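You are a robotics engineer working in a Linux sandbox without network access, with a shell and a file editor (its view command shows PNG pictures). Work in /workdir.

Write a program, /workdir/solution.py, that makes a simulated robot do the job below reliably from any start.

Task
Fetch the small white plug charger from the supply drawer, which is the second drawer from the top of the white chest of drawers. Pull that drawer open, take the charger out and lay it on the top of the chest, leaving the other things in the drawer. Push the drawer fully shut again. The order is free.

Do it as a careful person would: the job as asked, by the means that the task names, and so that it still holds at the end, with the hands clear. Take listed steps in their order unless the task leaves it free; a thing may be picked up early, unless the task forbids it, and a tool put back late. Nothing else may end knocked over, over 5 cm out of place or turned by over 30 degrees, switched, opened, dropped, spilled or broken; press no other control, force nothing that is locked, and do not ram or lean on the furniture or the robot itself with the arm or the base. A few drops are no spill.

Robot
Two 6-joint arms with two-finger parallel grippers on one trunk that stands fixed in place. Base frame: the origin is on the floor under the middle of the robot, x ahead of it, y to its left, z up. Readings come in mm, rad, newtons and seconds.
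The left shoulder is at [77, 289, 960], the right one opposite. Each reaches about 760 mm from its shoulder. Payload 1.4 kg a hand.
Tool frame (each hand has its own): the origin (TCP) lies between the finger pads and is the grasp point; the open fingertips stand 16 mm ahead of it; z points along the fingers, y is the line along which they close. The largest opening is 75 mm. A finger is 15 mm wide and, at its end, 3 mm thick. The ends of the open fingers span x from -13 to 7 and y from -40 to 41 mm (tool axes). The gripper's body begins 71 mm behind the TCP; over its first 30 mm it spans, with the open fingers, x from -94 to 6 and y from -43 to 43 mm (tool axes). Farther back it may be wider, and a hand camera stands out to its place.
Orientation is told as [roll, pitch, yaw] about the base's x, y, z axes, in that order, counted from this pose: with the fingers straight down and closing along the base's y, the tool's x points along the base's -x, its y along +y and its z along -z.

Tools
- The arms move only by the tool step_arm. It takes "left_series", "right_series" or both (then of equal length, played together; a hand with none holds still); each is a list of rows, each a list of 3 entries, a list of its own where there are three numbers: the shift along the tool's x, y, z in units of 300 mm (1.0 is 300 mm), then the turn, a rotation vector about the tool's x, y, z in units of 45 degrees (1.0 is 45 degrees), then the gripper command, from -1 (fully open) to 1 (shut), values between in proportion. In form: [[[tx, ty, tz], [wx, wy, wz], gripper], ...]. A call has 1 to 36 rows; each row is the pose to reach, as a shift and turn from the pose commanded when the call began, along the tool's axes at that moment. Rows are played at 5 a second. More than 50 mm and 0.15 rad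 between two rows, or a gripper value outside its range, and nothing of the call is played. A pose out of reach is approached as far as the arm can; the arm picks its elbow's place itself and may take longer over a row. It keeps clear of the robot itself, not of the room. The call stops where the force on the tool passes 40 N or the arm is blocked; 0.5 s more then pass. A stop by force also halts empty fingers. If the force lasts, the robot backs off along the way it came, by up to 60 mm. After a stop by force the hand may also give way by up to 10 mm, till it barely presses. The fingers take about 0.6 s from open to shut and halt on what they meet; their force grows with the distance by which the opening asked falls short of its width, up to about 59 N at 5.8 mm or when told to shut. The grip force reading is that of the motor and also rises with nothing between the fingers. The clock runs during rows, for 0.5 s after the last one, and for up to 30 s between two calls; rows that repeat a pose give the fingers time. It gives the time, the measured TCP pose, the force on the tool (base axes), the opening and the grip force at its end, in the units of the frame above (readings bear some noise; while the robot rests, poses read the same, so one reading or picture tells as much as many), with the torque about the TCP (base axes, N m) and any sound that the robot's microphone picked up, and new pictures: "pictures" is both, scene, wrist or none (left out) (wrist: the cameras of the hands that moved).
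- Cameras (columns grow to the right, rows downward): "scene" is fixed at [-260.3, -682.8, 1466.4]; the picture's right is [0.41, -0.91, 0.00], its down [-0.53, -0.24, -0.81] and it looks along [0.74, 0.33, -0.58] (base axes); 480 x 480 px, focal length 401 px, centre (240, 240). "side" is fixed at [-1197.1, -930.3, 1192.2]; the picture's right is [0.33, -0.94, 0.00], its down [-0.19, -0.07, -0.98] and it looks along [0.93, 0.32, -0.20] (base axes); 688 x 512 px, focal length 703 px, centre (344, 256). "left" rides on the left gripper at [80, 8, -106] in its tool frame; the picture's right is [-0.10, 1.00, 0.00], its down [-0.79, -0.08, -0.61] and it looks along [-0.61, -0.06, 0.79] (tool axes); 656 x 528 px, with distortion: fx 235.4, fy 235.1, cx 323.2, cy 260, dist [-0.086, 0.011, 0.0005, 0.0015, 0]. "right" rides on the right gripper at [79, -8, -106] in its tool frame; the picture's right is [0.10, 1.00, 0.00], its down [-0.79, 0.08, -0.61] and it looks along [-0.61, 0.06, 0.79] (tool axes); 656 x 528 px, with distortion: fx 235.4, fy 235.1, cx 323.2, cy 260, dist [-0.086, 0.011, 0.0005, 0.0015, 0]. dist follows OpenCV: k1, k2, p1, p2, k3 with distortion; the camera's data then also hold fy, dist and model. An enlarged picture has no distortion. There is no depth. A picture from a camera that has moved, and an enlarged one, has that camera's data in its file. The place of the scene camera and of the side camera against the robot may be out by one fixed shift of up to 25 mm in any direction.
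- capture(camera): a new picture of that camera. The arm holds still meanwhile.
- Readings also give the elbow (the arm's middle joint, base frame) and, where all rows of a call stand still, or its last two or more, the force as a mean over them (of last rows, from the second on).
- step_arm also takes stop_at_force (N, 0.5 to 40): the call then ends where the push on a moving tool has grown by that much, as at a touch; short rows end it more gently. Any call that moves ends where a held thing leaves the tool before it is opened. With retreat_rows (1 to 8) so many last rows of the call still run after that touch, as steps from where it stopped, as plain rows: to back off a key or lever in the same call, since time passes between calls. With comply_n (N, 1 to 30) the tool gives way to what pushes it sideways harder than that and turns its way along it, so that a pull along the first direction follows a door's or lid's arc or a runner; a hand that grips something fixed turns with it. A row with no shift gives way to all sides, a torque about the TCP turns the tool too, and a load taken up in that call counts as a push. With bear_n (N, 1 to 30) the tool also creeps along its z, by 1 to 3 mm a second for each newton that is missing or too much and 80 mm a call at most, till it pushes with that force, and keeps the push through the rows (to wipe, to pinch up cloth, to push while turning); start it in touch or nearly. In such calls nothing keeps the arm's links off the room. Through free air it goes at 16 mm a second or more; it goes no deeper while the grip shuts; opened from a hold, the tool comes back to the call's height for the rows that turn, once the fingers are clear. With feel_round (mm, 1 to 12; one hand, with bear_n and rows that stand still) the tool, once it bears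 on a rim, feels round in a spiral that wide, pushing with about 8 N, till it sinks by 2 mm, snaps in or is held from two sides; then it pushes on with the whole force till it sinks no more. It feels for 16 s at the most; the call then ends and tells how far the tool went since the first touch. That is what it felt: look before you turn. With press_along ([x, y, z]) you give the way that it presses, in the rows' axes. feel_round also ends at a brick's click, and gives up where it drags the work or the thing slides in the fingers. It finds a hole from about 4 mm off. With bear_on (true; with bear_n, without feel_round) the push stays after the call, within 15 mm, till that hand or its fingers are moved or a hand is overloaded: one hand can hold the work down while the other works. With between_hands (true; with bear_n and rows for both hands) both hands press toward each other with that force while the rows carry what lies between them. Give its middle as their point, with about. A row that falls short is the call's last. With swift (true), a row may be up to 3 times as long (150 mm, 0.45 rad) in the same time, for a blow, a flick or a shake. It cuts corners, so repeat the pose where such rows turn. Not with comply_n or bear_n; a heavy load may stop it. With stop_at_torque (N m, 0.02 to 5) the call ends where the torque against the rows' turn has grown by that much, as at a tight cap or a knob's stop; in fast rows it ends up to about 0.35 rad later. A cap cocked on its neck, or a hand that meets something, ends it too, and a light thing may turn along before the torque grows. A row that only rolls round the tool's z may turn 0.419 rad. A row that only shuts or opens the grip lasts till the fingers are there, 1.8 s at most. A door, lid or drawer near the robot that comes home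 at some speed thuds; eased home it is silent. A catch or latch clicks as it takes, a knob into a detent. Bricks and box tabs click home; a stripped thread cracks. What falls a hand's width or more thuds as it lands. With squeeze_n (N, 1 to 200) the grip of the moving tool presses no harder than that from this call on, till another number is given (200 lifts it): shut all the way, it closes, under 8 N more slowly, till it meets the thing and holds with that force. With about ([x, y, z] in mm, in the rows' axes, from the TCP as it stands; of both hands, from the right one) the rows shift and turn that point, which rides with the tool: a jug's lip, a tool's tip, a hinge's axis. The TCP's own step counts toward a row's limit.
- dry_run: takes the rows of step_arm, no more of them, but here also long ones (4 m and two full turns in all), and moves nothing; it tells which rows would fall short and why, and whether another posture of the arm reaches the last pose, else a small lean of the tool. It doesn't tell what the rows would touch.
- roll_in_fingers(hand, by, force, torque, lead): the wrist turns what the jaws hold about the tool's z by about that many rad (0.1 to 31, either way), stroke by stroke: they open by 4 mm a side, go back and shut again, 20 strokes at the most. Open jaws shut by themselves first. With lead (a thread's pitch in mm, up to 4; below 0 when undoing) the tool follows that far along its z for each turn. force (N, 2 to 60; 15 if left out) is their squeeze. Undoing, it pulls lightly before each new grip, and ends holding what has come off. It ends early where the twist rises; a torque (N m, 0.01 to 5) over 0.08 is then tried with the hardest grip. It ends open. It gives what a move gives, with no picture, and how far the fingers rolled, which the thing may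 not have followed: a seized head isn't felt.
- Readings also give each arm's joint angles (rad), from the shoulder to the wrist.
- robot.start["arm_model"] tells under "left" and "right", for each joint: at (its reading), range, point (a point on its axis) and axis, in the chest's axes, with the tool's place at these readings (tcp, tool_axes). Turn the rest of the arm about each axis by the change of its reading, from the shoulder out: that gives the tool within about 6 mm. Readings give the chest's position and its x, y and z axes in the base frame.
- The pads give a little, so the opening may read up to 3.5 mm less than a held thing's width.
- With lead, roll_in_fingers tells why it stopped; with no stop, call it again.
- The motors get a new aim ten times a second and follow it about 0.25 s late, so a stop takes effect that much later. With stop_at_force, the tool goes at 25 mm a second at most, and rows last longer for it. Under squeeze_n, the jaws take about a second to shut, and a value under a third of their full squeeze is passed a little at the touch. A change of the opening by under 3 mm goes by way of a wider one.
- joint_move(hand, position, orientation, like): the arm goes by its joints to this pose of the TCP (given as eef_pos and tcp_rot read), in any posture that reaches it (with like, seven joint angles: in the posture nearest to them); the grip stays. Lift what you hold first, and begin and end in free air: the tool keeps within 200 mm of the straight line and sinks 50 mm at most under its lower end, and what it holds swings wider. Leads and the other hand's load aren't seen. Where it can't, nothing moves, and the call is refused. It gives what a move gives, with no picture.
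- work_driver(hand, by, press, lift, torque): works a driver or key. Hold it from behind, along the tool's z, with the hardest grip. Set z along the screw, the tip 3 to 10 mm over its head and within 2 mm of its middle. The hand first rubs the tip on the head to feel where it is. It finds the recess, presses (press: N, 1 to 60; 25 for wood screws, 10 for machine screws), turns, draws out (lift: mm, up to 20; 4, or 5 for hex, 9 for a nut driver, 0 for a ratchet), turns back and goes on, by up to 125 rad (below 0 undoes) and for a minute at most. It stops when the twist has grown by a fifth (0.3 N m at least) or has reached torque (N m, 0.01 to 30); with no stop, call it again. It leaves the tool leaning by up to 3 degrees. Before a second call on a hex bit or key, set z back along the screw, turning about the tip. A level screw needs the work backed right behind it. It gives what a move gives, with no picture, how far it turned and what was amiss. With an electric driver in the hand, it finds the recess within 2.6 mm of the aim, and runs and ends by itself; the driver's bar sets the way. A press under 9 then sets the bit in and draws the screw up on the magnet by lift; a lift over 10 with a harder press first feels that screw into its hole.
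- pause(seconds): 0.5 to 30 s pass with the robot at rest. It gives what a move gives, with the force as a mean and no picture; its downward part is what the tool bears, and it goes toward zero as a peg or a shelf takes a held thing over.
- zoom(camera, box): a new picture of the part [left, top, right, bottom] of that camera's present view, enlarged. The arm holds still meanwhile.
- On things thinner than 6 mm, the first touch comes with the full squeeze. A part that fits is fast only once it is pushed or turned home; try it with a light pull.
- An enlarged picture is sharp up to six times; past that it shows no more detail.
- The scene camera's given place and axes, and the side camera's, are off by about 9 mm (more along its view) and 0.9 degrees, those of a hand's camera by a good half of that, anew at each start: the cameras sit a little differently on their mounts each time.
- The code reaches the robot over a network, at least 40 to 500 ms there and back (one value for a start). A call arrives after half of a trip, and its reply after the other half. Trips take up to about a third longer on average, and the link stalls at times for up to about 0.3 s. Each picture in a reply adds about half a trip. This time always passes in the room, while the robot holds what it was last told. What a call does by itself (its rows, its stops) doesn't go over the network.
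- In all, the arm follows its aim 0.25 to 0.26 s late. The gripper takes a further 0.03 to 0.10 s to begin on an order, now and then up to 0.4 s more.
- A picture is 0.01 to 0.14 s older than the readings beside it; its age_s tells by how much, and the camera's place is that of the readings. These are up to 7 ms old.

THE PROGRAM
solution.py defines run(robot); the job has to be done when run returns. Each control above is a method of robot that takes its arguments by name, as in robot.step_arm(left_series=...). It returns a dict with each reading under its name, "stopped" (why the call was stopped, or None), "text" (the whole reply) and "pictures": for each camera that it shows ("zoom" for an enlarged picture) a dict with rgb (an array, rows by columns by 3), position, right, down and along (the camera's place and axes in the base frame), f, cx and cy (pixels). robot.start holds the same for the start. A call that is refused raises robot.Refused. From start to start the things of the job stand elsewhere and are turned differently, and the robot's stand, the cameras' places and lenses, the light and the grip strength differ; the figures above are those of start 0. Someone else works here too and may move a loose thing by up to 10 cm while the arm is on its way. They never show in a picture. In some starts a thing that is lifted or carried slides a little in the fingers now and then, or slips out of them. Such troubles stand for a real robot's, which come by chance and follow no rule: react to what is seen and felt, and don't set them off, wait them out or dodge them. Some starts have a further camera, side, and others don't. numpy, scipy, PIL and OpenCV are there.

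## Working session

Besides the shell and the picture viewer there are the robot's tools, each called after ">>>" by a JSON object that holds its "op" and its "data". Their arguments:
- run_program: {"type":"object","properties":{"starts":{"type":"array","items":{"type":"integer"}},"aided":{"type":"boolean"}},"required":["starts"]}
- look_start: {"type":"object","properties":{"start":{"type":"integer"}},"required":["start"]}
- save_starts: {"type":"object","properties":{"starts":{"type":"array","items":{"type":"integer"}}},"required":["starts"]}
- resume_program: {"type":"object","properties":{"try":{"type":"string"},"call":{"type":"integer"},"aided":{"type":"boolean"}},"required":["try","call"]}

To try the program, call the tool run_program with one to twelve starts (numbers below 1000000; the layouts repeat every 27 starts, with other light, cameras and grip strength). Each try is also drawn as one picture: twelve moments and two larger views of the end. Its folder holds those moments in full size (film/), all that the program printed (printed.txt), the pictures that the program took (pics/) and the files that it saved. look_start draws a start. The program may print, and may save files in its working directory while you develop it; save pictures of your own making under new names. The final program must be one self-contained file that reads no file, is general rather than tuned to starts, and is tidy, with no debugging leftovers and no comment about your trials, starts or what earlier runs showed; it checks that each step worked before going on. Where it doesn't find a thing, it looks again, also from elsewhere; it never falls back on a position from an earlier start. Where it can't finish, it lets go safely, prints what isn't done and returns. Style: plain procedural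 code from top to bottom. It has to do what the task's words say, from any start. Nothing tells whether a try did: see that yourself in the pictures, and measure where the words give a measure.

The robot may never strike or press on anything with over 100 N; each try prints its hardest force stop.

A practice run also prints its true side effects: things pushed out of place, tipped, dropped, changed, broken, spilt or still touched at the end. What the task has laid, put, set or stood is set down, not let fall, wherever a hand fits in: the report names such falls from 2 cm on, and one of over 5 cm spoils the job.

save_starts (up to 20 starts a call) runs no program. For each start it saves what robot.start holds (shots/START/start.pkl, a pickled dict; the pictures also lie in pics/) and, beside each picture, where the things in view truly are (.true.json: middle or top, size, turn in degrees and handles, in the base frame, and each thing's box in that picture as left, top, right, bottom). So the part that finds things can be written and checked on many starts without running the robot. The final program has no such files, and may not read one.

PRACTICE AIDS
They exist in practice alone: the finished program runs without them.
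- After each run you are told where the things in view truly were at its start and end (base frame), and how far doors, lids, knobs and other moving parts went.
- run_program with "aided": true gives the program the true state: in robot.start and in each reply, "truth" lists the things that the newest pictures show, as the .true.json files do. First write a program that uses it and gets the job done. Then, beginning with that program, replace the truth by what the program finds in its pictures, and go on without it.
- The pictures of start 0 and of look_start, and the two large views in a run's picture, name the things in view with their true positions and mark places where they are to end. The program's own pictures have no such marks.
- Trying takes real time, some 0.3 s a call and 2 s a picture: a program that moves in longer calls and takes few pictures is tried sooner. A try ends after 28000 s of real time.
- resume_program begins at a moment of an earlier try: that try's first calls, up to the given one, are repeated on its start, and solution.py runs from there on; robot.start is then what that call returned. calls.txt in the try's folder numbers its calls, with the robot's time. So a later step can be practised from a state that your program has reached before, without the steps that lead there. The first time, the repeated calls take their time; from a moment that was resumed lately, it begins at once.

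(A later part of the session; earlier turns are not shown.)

View /workdir/runs/028_start5014/film.png

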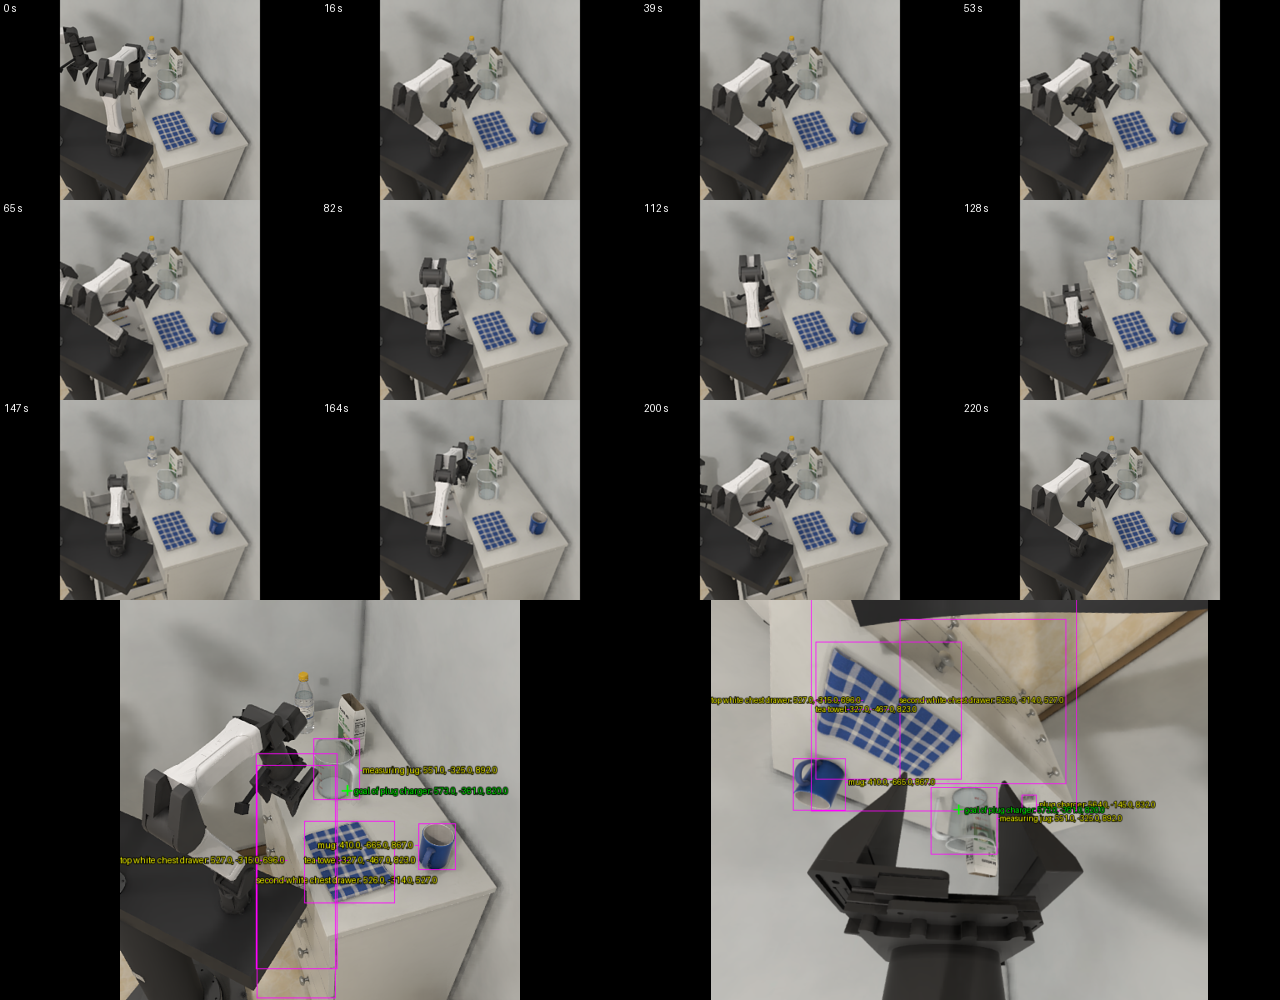

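>>> {"op": "run_program", "data": {"starts": [8992,9020,9049,9078,9107,9136,9167,9195,9223,9252,9280,9310]}}

```text
start 8992: the program ran to its end; ended at 233 s after 90 calls; force stops 0; side effects: none; picture: runs/029_start8992/film.png
truly, at the start (base frame, mm): second white chest drawer middle [526.0, -385.0, 527.0], slid to 0.0 (shut 0.0, open 343.0); white chest top top [573.0, -432.0, 820.0], turned -135.0 degrees; measuring jug middle [551.0, -396.0, 892.0], turned -115.0 degrees; tea towel middle [327.0, -538.0, 823.0], its own corners [[465.0, -508.0, 821.0], [461.0, -502.0, 823.0], [456.0, -509.0, 824.0], [457.0, -513.0, 825.0]], 27% lying open; top white chest drawer middle [527.0, -385.0, 696.0], slid to 0.0 (shut 0.0, open 343.0)
truly, at the end (base frame, mm): second white chest drawer middle [526.0, -385.0, 527.0], slid to -0.0 (shut 0.0, open 343.0); plug charger middle [597.0, -200.0, 832.0], turned -28.0 degrees; white chest top top [573.0, -432.0, 820.0], turned -135.0 degrees; tea towel middle [327.0, -538.0, 823.0], its own corners [[465.0, -508.0, 821.0], [461.0, -502.0, 823.0], [456.0, -509.0, 824.0], [457.0, -513.0, 825.0]], 27% lying open; measuring jug middle [551.0, -396.0, 892.0], turned -115.0 degrees; mug middle [410.0, -735.0, 867.0], turned 175.0 degrees
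truly, parts that move: second white chest drawer slides from 0 (shut) to 343 (open) mm: 0 at the start, 0 to 343 on the way, -0 at the end; top white chest drawer slides from 0 (shut) to 343 (open) mm: 0 at the start, 0 to 0 on the way, 0 at the end; third white chest drawer slides from 0 (shut) to 343 (open) mm: 0 at the start, 0 to 0 on the way, 0 at the end; bottom white chest drawer slides from 0 (shut) to 343 (open) mm: 0 at the start, 0 to 0 on the way, 0 at the end

start 9020: the program ran to its end; ended at 216 s after 81 calls; force stops 0; side effects: none; picture: runs/029_start9020/film.png
truly, at the start (base frame, mm): second white chest drawer middle [561.0, -349.0, 527.0], slid to 0.0 (shut 0.0, open 343.0); white chest top top [609.0, -397.0, 820.0], turned -135.0 degrees; tea towel middle [362.0, -503.0, 823.0], its own corners [[501.0, -472.0, 821.0], [497.0, -467.0, 823.0], [491.0, -474.0, 824.0], [492.0, -477.0, 825.0]], 27% lying open; measuring jug middle [587.0, -361.0, 892.0], turned -115.0 degrees; top white chest drawer middle [562.0, -350.0, 696.0], slid to 0.0 (shut 0.0, open 343.0)
truly, at the end (base frame, mm): second white chest drawer middle [561.0, -349.0, 527.0], slid to -0.0 (shut 0.0, open 343.0); plug charger middle [601.0, -181.0, 832.0], turned -173.0 degrees; white chest top top [609.0, -397.0, 820.0], turned -135.0 degrees; tea towel middle [362.0, -503.0, 823.0], its own corners [[501.0, -472.0, 821.0], [497.0, -467.0, 823.0], [491.0, -474.0, 824.0], [492.0, -477.0, 825.0]], 27% lying open; measuring jug middle [587.0, -361.0, 892.0], turned -115.0 degrees; mug middle [445.0, -700.0, 867.0], turned 175.0 degrees
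truly, parts that move: second white chest drawer slides from 0 (shut) to 343 (open) mm: 0 at the start, 0 to 343 on the way, -0 at the end; top white chest drawer slides from 0 (shut) to 343 (open) mm: 0 at the start, 0 to 0 on the way, 0 at the end; third white chest drawer slides from 0 (shut) to 343 (open) mm: 0 at the start, 0 to 0 on the way, 0 at the end; bottom white chest drawer slides from 0 (shut) to 343 (open) mm: 0 at the start, 0 to 0 on the way, 0 at the end

start 9049: the program ran to its end; ended at 234 s after 80 calls; force stops 0; side effects: none; picture: runs/029_start9049/film.png
truly, at the start (base frame, mm): second white chest drawer middle [561.0, -349.0, 527.0], slid to 0.0 (shut 0.0, open 343.0); white chest top top [609.0, -397.0, 820.0], turned -135.0 degrees; measuring jug middle [587.0, -361.0, 892.0], turned -115.0 degrees; tea towel middle [362.0, -503.0, 823.0], its own corners [[501.0, -472.0, 821.0], [497.0, -467.0, 823.0], [491.0, -474.0, 824.0], [492.0, -477.0, 825.0]], 27% lying open; top white chest drawer middle [562.0, -350.0, 696.0], slid to 0.0 (shut 0.0, open 343.0)
truly, at the end (base frame, mm): second white chest drawer middle [561.0, -349.0, 527.0], slid to -0.0 (shut 0.0, open 343.0); plug charger middle [610.0, -188.0, 832.0], turned -28.0 degrees; white chest top top [609.0, -397.0, 820.0], turned -135.0 degrees; tea towel middle [362.0, -503.0, 823.0], its own corners [[501.0, -472.0, 821.0], [497.0, -467.0, 823.0], [491.0, -474.0, 824.0], [492.0, -477.0, 825.0]], 27% lying open; measuring jug middle [587.0, -361.0, 892.0], turned -115.0 degrees; mug middle [445.0, -700.0, 867.0], turned 175.0 degrees
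truly, parts that move: second white chest drawer slides from 0 (shut) to 343 (open) mm: 0 at the start, 0 to 343 on the way, -0 at the end; top white chest drawer slides from 0 (shut) to 343 (open) mm: 0 at the start, 0 to 0 on the way, 0 at the end; third white chest drawer slides from 0 (shut) to 343 (open) mm: 0 at the start, 0 to 0 on the way, 0 at the end; bottom white chest drawer slides from 0 (shut) to 343 (open) mm: 0 at the start, 0 to 0 on the way, 0 at the end

start 9078: the program ran to its end; ended at 219 s after 78 calls; force stops 0; side effects: none; picture: runs/029_start9078/film.png
truly, at the start (base frame, mm): second white chest drawer middle [526.0, -314.0, 527.0], slid to 0.0 (shut 0.0, open 343.0); white chest top top [573.0, -361.0, 820.0], turned -135.0 degrees; measuring jug middle [551.0, -325.0, 892.0], turned -115.0 degrees; tea towel middle [327.0, -467.0, 823.0], its own corners [[465.0, -437.0, 821.0], [461.0, -431.0, 823.0], [456.0, -438.0, 824.0], [457.0, -442.0, 825.0]], 27% lying open; top white chest drawer middle [527.0, -315.0, 696.0], slid to 0.0 (shut 0.0, open 343.0)
truly, at the end (base frame, mm): second white chest drawer middle [526.0, -314.0, 527.0], slid to -0.0 (shut 0.0, open 343.0); plug charger middle [523.0, -193.0, 832.0], turned 137.0 degrees; white chest top top [573.0, -361.0, 820.0], turned -135.0 degrees; tea towel middle [327.0, -467.0, 823.0], its own corners [[465.0, -437.0, 821.0], [461.0, -431.0, 823.0], [456.0, -438.0, 824.0], [457.0, -442.0, 825.0]], 27% lying open; measuring jug middle [551.0, -325.0, 892.0], turned -115.0 degrees
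truly, parts that move: second white chest drawer slides from 0 (shut) to 343 (open) mm: 0 at the start, 0 to 343 on the way, -0 at the end; top white chest drawer slides from 0 (shut) to 343 (open) mm: 0 at the start, 0 to 0 on the way, 0 at the end; third white chest drawer slides from 0 (shut) to 343 (open) mm: 0 at the start, 0 to 0 on the way, 0 at the end; bottom white chest drawer slides from 0 (shut) to 343 (open) mm: 0 at the start, 0 to 0 on the way, 0 at the end

start 9107: the program ran to its end; ended at 261 s after 104 calls; force stops 0; side effects: none; picture: runs/029_start9107/film.png
truly, at the start (base frame, mm): second white chest drawer middle [561.0, -349.0, 527.0], slid to 0.0 (shut 0.0, open 343.0); white chest top top [609.0, -397.0, 820.0], turned -135.0 degrees; tea towel middle [362.0, -503.0, 823.0], its own corners [[501.0, -472.0, 821.0], [497.0, -467.0, 823.0], [491.0, -474.0, 824.0], [492.0, -477.0, 825.0]], 27% lying open; measuring jug middle [587.0, -361.0, 892.0], turned -115.0 degrees; top white chest drawer middle [562.0, -350.0, 696.0], slid to 0.0 (shut 0.0, open 343.0)
truly, at the end (base frame, mm): second white chest drawer middle [561.0, -349.0, 527.0], slid to -0.0 (shut 0.0, open 343.0); plug charger middle [597.0, -178.0, 832.0], turned -173.0 degrees; white chest top top [609.0, -397.0, 820.0], turned -135.0 degrees; tea towel middle [362.0, -503.0, 823.0], its own corners [[501.0, -472.0, 821.0], [497.0, -467.0, 823.0], [491.0, -474.0, 824.0], [492.0, -477.0, 825.0]], 27% lying open; measuring jug middle [587.0, -361.0, 892.0], turned -115.0 degrees; mug middle [445.0, -700.0, 867.0], turned 175.0 degrees
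truly, parts that move: second white chest drawer slides from 0 (shut) to 343 (open) mm: 0 at the start, 0 to 343 on the way, -0 at the end; top white chest drawer slides from 0 (shut) to 343 (open) mm: 0 at the start, 0 to 0 on the way, 0 at the end; third white chest drawer slides from 0 (shut) to 343 (open) mm: 0 at the start, 0 to 0 on the way, 0 at the end; bottom white chest drawer slides from 0 (shut) to 343 (open) mm: 0 at the start, 0 to 0 on the way, 0 at the end

start 9136: the program ran to its end; ended at 163 s after 63 calls; force stops 0; side effects: none; picture: runs/029_start9136/film.png
truly, at the start (base frame, mm): second white chest drawer middle [561.0, -279.0, 527.0], slid to 0.0 (shut 0.0, open 343.0); white chest top top [609.0, -326.0, 820.0], turned -135.0 degrees; tea towel middle [362.0, -432.0, 823.0], its own corners [[501.0, -402.0, 821.0], [497.0, -396.0, 823.0], [491.0, -403.0, 824.0], [492.0, -407.0, 825.0]], 27% lying open; measuring jug middle [587.0, -290.0, 892.0], turned -115.0 degrees; top white chest drawer middle [562.0, -279.0, 696.0], slid to 0.0 (shut 0.0, open 343.0)
truly, at the end (base frame, mm): second white chest drawer middle [561.0, -279.0, 527.0], slid to -0.0 (shut 0.0, open 343.0); plug charger middle [622.0, -105.0, 832.0], turned 7.0 degrees; white chest top top [609.0, -326.0, 820.0], turned -135.0 degrees; tea towel middle [362.0, -432.0, 823.0], its own corners [[501.0, -402.0, 821.0], [497.0, -396.0, 823.0], [491.0, -403.0, 824.0], [492.0, -407.0, 825.0]], 27% lying open; measuring jug middle [587.0, -290.0, 892.0], turned -115.0 degrees
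truly, parts that move: second white chest drawer slides from 0 (shut) to 343 (open) mm: 0 at the start, 0 to 316 on the way, -0 at the end; top white chest drawer slides from 0 (shut) to 343 (open) mm: 0 at the start, 0 to 0 on the way, 0 at the end; third white chest drawer slides from 0 (shut) to 343 (open) mm: 0 at the start, 0 to 0 on the way, 0 at the end

start 9167: the program ran to its end; ended at 197 s after 81 calls; force stops 0; side effects: none; picture: runs/029_start9167/film.png
truly, at the start (base frame, mm): second white chest drawer middle [491.0, -349.0, 527.0], slid to 0.0 (shut 0.0, open 343.0); white chest top top [538.0, -397.0, 820.0], turned -135.0 degrees; measuring jug middle [516.0, -361.0, 892.0], turned -115.0 degrees; tea towel middle [291.0, -503.0, 823.0], its own corners [[430.0, -472.0, 821.0], [426.0, -467.0, 823.0], [420.0, -474.0, 824.0], [421.0, -477.0, 825.0]], 27% lying open; top white chest drawer middle [491.0, -350.0, 696.0], slid to 0.0 (shut 0.0, open 343.0)
truly, at the end (base frame, mm): second white chest drawer middle [491.0, -349.0, 527.0], slid to -0.0 (shut 0.0, open 343.0); plug charger middle [570.0, -170.0, 832.0], turned -40.0 degrees; white chest top top [538.0, -397.0, 820.0], turned -135.0 degrees; tea towel middle [291.0, -503.0, 823.0], its own corners [[430.0, -472.0, 821.0], [426.0, -467.0, 823.0], [420.0, -474.0, 824.0], [421.0, -477.0, 825.0]], 27% lying open; measuring jug middle [516.0, -361.0, 892.0], turned -115.0 degrees; top white chest drawer middle [491.0, -350.0, 696.0], slid to 0.0 (shut 0.0, open 343.0); mug middle [375.0, -700.0, 867.0], turned 175.0 degrees
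truly, parts that move: second white chest drawer slides from 0 (shut) to 343 (open) mm: 0 at the start, 0 to 343 on the way, -0 at the end; top white chest drawer slides from 0 (shut) to 343 (open) mm: 0 at the start, 0 to 0 on the way, 0 at the end; third white chest drawer slides from 0 (shut) to 343 (open) mm: 0 at the start, 0 to 0 on the way, 0 at the end; bottom white chest drawer slides from 0 (shut) to 343 (open) mm: 0 at the start, 0 to 0 on the way, 0 at the end

start 9195: the program ran to its end; ended at 239 s after 90 calls; force stops 0; side effects: none; picture: runs/029_start9195/film.png
truly, at the start (base frame, mm): second white chest drawer middle [526.0, -385.0, 527.0], slid to 0.0 (shut 0.0, open 343.0); white chest top top [573.0, -432.0, 820.0], turned -135.0 degrees; measuring jug middle [551.0, -396.0, 892.0], turned -115.0 degrees; tea towel middle [327.0, -538.0, 823.0], its own corners [[465.0, -508.0, 821.0], [461.0, -502.0, 823.0], [456.0, -509.0, 824.0], [457.0, -513.0, 825.0]], 27% lying open; top white chest drawer middle [527.0, -385.0, 696.0], slid to 0.0 (shut 0.0, open 343.0)
truly, at the end (base frame, mm): second white chest drawer middle [526.0, -385.0, 527.0], slid to -0.0 (shut 0.0, open 343.0); plug charger middle [537.0, -237.0, 832.0], turned -173.0 degrees; white chest top top [573.0, -432.0, 820.0], turned -135.0 degrees; tea towel middle [327.0, -538.0, 823.0], its own corners [[465.0, -508.0, 821.0], [461.0, -502.0, 823.0], [456.0, -509.0, 824.0], [457.0, -513.0, 825.0]], 27% lying open; measuring jug middle [551.0, -396.0, 892.0], turned -115.0 degrees; mug middle [410.0, -735.0, 867.0], turned 175.0 degrees
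truly, parts that move: second white chest drawer slides from 0 (shut) to 343 (open) mm: 0 at the start, 0 to 343 on the way, -0 at the end; top white chest drawer slides from 0 (shut) to 343 (open) mm: 0 at the start, 0 to 0 on the way, 0 at the end; third white chest drawer slides from 0 (shut) to 343 (open) mm: 0 at the start, 0 to 0 on the way, 0 at the end; bottom white chest drawer slides from 0 (shut) to 343 (open) mm: 0 at the start, 0 to 0 on the way, 0 at the end

start 9223: the program ran to its end; ended at 238 s after 86 calls; force stops 0; side effects: none; picture: runs/029_start9223/film.png
truly, at the start (base frame, mm): second white chest drawer middle [561.0, -349.0, 527.0], slid to 0.0 (shut 0.0, open 343.0); white chest top top [609.0, -397.0, 820.0], turned -135.0 degrees; measuring jug middle [587.0, -361.0, 892.0], turned -115.0 degrees; tea towel middle [362.0, -503.0, 823.0], its own corners [[501.0, -472.0, 821.0], [497.0, -467.0, 823.0], [491.0, -474.0, 824.0], [492.0, -477.0, 825.0]], 27% lying open; top white chest drawer middle [562.0, -350.0, 696.0], slid to 0.0 (shut 0.0, open 343.0)
truly, at the end (base frame, mm): second white chest drawer middle [561.0, -349.0, 527.0], slid to -0.0 (shut 0.0, open 343.0); plug charger middle [607.0, -177.0, 832.0], turned 170.0 degrees; white chest top top [609.0, -397.0, 820.0], turned -135.0 degrees; tea towel middle [362.0, -503.0, 823.0], its own corners [[501.0, -472.0, 821.0], [497.0, -467.0, 823.0], [491.0, -474.0, 824.0], [492.0, -477.0, 825.0]], 27% lying open; measuring jug middle [587.0, -361.0, 892.0], turned -115.0 degrees; mug middle [445.0, -700.0, 867.0], turned 175.0 degrees
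truly, parts that move: second white chest drawer slides from 0 (shut) to 343 (open) mm: 0 at the start, 0 to 343 on the way, -0 at the end; top white chest drawer slides from 0 (shut) to 343 (open) mm: 0 at the start, 0 to 0 on the way, 0 at the end; third white chest drawer slides from 0 (shut) to 343 (open) mm: 0 at the start, 0 to 0 on the way, 0 at the end; bottom white chest drawer slides from 0 (shut) to 343 (open) mm: 0 at the start, 0 to 0 on the way, 0 at the end

start 9252: the program ran to its end; ended at 217 s after 86 calls; force stops 0; side effects: none; picture: runs/029_start9252/film.png
truly, at the start (base frame, mm): second white chest drawer middle [526.0, -314.0, 527.0], slid to 0.0 (shut 0.0, open 343.0); white chest top top [573.0, -361.0, 820.0], turned -135.0 degrees; measuring jug middle [551.0, -325.0, 892.0], turned -115.0 degrees; tea towel middle [327.0, -467.0, 823.0], its own corners [[465.0, -437.0, 821.0], [461.0, -431.0, 823.0], [456.0, -438.0, 824.0], [457.0, -442.0, 825.0]], 27% lying open; top white chest drawer middle [527.0, -315.0, 696.0], slid to 0.0 (shut 0.0, open 343.0)
truly, at the end (base frame, mm): second white chest drawer middle [526.0, -314.0, 527.0], slid to -0.0 (shut 0.0, open 343.0); plug charger middle [587.0, -120.0, 832.0], turned 170.0 degrees; white chest top top [573.0, -361.0, 820.0], turned -135.0 degrees; tea towel middle [327.0, -467.0, 823.0], its own corners [[465.0, -437.0, 821.0], [461.0, -431.0, 823.0], [456.0, -438.0, 824.0], [457.0, -442.0, 825.0]], 27% lying open; measuring jug middle [551.0, -325.0, 892.0], turned -115.0 degrees; mug middle [410.0, -665.0, 867.0], turned 175.0 degrees; top white chest drawer middle [527.0, -315.0, 696.0], slid to 0.0 (shut 0.0, open 343.0)
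truly, parts that move: second white chest drawer slides from 0 (shut) to 343 (open) mm: 0 at the start, 0 to 343 on the way, -0 at the end; top white chest drawer slides from 0 (shut) to 343 (open) mm: 0 at the start, 0 to 0 on the way, 0 at the end; third white chest drawer slides from 0 (shut) to 343 (open) mm: 0 at the start, 0 to 0 on the way, 0 at the end; bottom white chest drawer slides from 0 (shut) to 343 (open) mm: 0 at the start, 0 to 0 on the way, 0 at the end

start 9280: the program ran to its end; ended at 223 s after 84 calls; force stops 0; side effects: none; picture: runs/029_start9280/film.png
truly, at the start (base frame, mm): second white chest drawer middle [526.0, -314.0, 527.0], slid to 0.0 (shut 0.0, open 343.0); white chest top top [573.0, -361.0, 820.0], turned -135.0 degrees; measuring jug middle [551.0, -325.0, 892.0], turned -115.0 degrees; tea towel middle [327.0, -467.0, 823.0], its own corners [[465.0, -437.0, 821.0], [461.0, -431.0, 823.0], [456.0, -438.0, 824.0], [457.0, -442.0, 825.0]], 27% lying open; top white chest drawer middle [527.0, -315.0, 696.0], slid to 0.0 (shut 0.0, open 343.0)
truly, at the end (base frame, mm): second white chest drawer middle [526.0, -314.0, 527.0], slid to -0.0 (shut 0.0, open 343.0); plug charger middle [530.0, -171.0, 832.0], turned -174.0 degrees; white chest top top [573.0, -361.0, 820.0], turned -135.0 degrees; tea towel middle [327.0, -467.0, 823.0], its own corners [[465.0, -437.0, 821.0], [461.0, -431.0, 823.0], [456.0, -438.0, 824.0], [457.0, -442.0, 825.0]], 27% lying open; measuring jug middle [551.0, -325.0, 892.0], turned -115.0 degrees; mug middle [410.0, -665.0, 867.0], turned 175.0 degrees
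truly, parts that move: second white chest drawer slides from 0 (shut) to 343 (open) mm: 0 at the start, 0 to 343 on the way, -0 at the end; top white chest drawer slides from 0 (shut) to 343 (open) mm: 0 at the start, 0 to 0 on the way, 0 at the end; third white chest drawer slides from 0 (shut) to 343 (open) mm: 0 at the start, 0 to 0 on the way, 0 at the end; bottom white chest drawer slides from 0 (shut) to 343 (open) mm: 0 at the start, 0 to 0 on the way, 0 at the end

start 9310: the program ran to its end; ended at 218 s after 83 calls; force stops 0; side effects: none; picture: runs/029_start9310/film.png
truly, at the start (base frame, mm): second white chest drawer middle [526.0, -314.0, 527.0], slid to 0.0 (shut 0.0, open 343.0); white chest top top [573.0, -361.0, 820.0], turned -135.0 degrees; measuring jug middle [551.0, -325.0, 892.0], turned -115.0 degrees; tea towel middle [327.0, -467.0, 823.0], its own corners [[465.0, -437.0, 821.0], [461.0, -431.0, 823.0], [456.0, -438.0, 824.0], [457.0, -442.0, 825.0]], 27% lying open; top white chest drawer middle [527.0, -315.0, 696.0], slid to 0.0 (shut 0.0, open 343.0)
truly, at the end (base frame, mm): second white chest drawer middle [526.0, -314.0, 527.0], slid to -0.0 (shut 0.0, open 343.0); plug charger middle [626.0, -78.0, 832.0], turned 170.0 degrees; white chest top top [573.0, -361.0, 820.0], turned -135.0 degrees; tea towel middle [327.0, -467.0, 823.0], its own corners [[465.0, -437.0, 821.0], [461.0, -431.0, 823.0], [456.0, -438.0, 824.0], [457.0, -442.0, 825.0]], 27% lying open; measuring jug middle [551.0, -325.0, 892.0], turned -115.0 degrees; mug middle [410.0, -665.0, 867.0], turned 175.0 degrees; top white chest drawer middle [527.0, -315.0, 696.0], slid to 0.0 (shut 0.0, open 343.0)
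truly, parts that move: second white chest drawer slides from 0 (shut) to 343 (open) mm: 0 at the start, 0 to 343 on the way, -0 at the end; top white chest drawer slides from 0 (shut) to 343 (open) mm: 0 at the start, 0 to 0 on the way, 0 at the end; third white chest drawer slides from 0 (shut) to 343 (open) mm: 0 at the start, 0 to 0 on the way, 0 at the end; bottom white chest drawer slides from 0 (shut) to 343 (open) mm: 0 at the start, 0 to 0 on the way, 0 at the end
```

```bash
cd /workdir; md5sum solution.py good_028.py; wc -l solution.py; wc -c runs/029*/printed.txt runs/028*/printed.txt; python3 -c "import ast;ast.parse(open('solution.py').read());print('ok')"; grep -nE "open\(|truth|imwrite|pickle|\.save" solution.py | head; grep -n "print(" solution.py
```

```text
05664a286818861dd59edb5db069dbbf  solution.py
05664a286818861dd59edb5db069dbbf  good_028.py
1507 solution.py
0 runs/029_start8992/printed.txt
0 runs/029_start9020/printed.txt
0 runs/029_start9049/printed.txt
0 runs/029_start9078/printed.txt
0 runs/029_start9107/printed.txt
0 runs/029_start9136/printed.txt
0 runs/029_start9167/printed.txt
0 runs/029_start9195/printed.txt
0 runs/029_start9223/printed.txt
0 runs/029_start9252/printed.txt
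0 runs/029_start9280/printed.txt
0 runs/029_start9310/printed.txt
0 runs/028_start5008/printed.txt
0 runs/028_start5014/printed.txt
0 runs/028_start5015/printed.txt
0 runs/028_start5021/printed.txt
0 runs/028_start6020/printed.txt
0 runs/028_start6033/printed.txt
0 runs/028_start6047/printed.txt
0 runs/028_start7101/printed.txt
0 runs/028_start7113/printed.txt
0 runs/028_start7126/printed.txt
0 runs/028_start8204/printed.txt
0 runs/028_start8219/printed.txt
0 total
ok
1494:        print("Not done: the chest of drawers was not found.")
1499:        print("Not done: the chest's top could not be looked over, so the charger was not fetched.")
1501:        print("Not done: the drawer could not be opened.")
1503:        print("Not done: the charger is not on the top.")
1505:        print("Not done: the drawer is not shut.")
```

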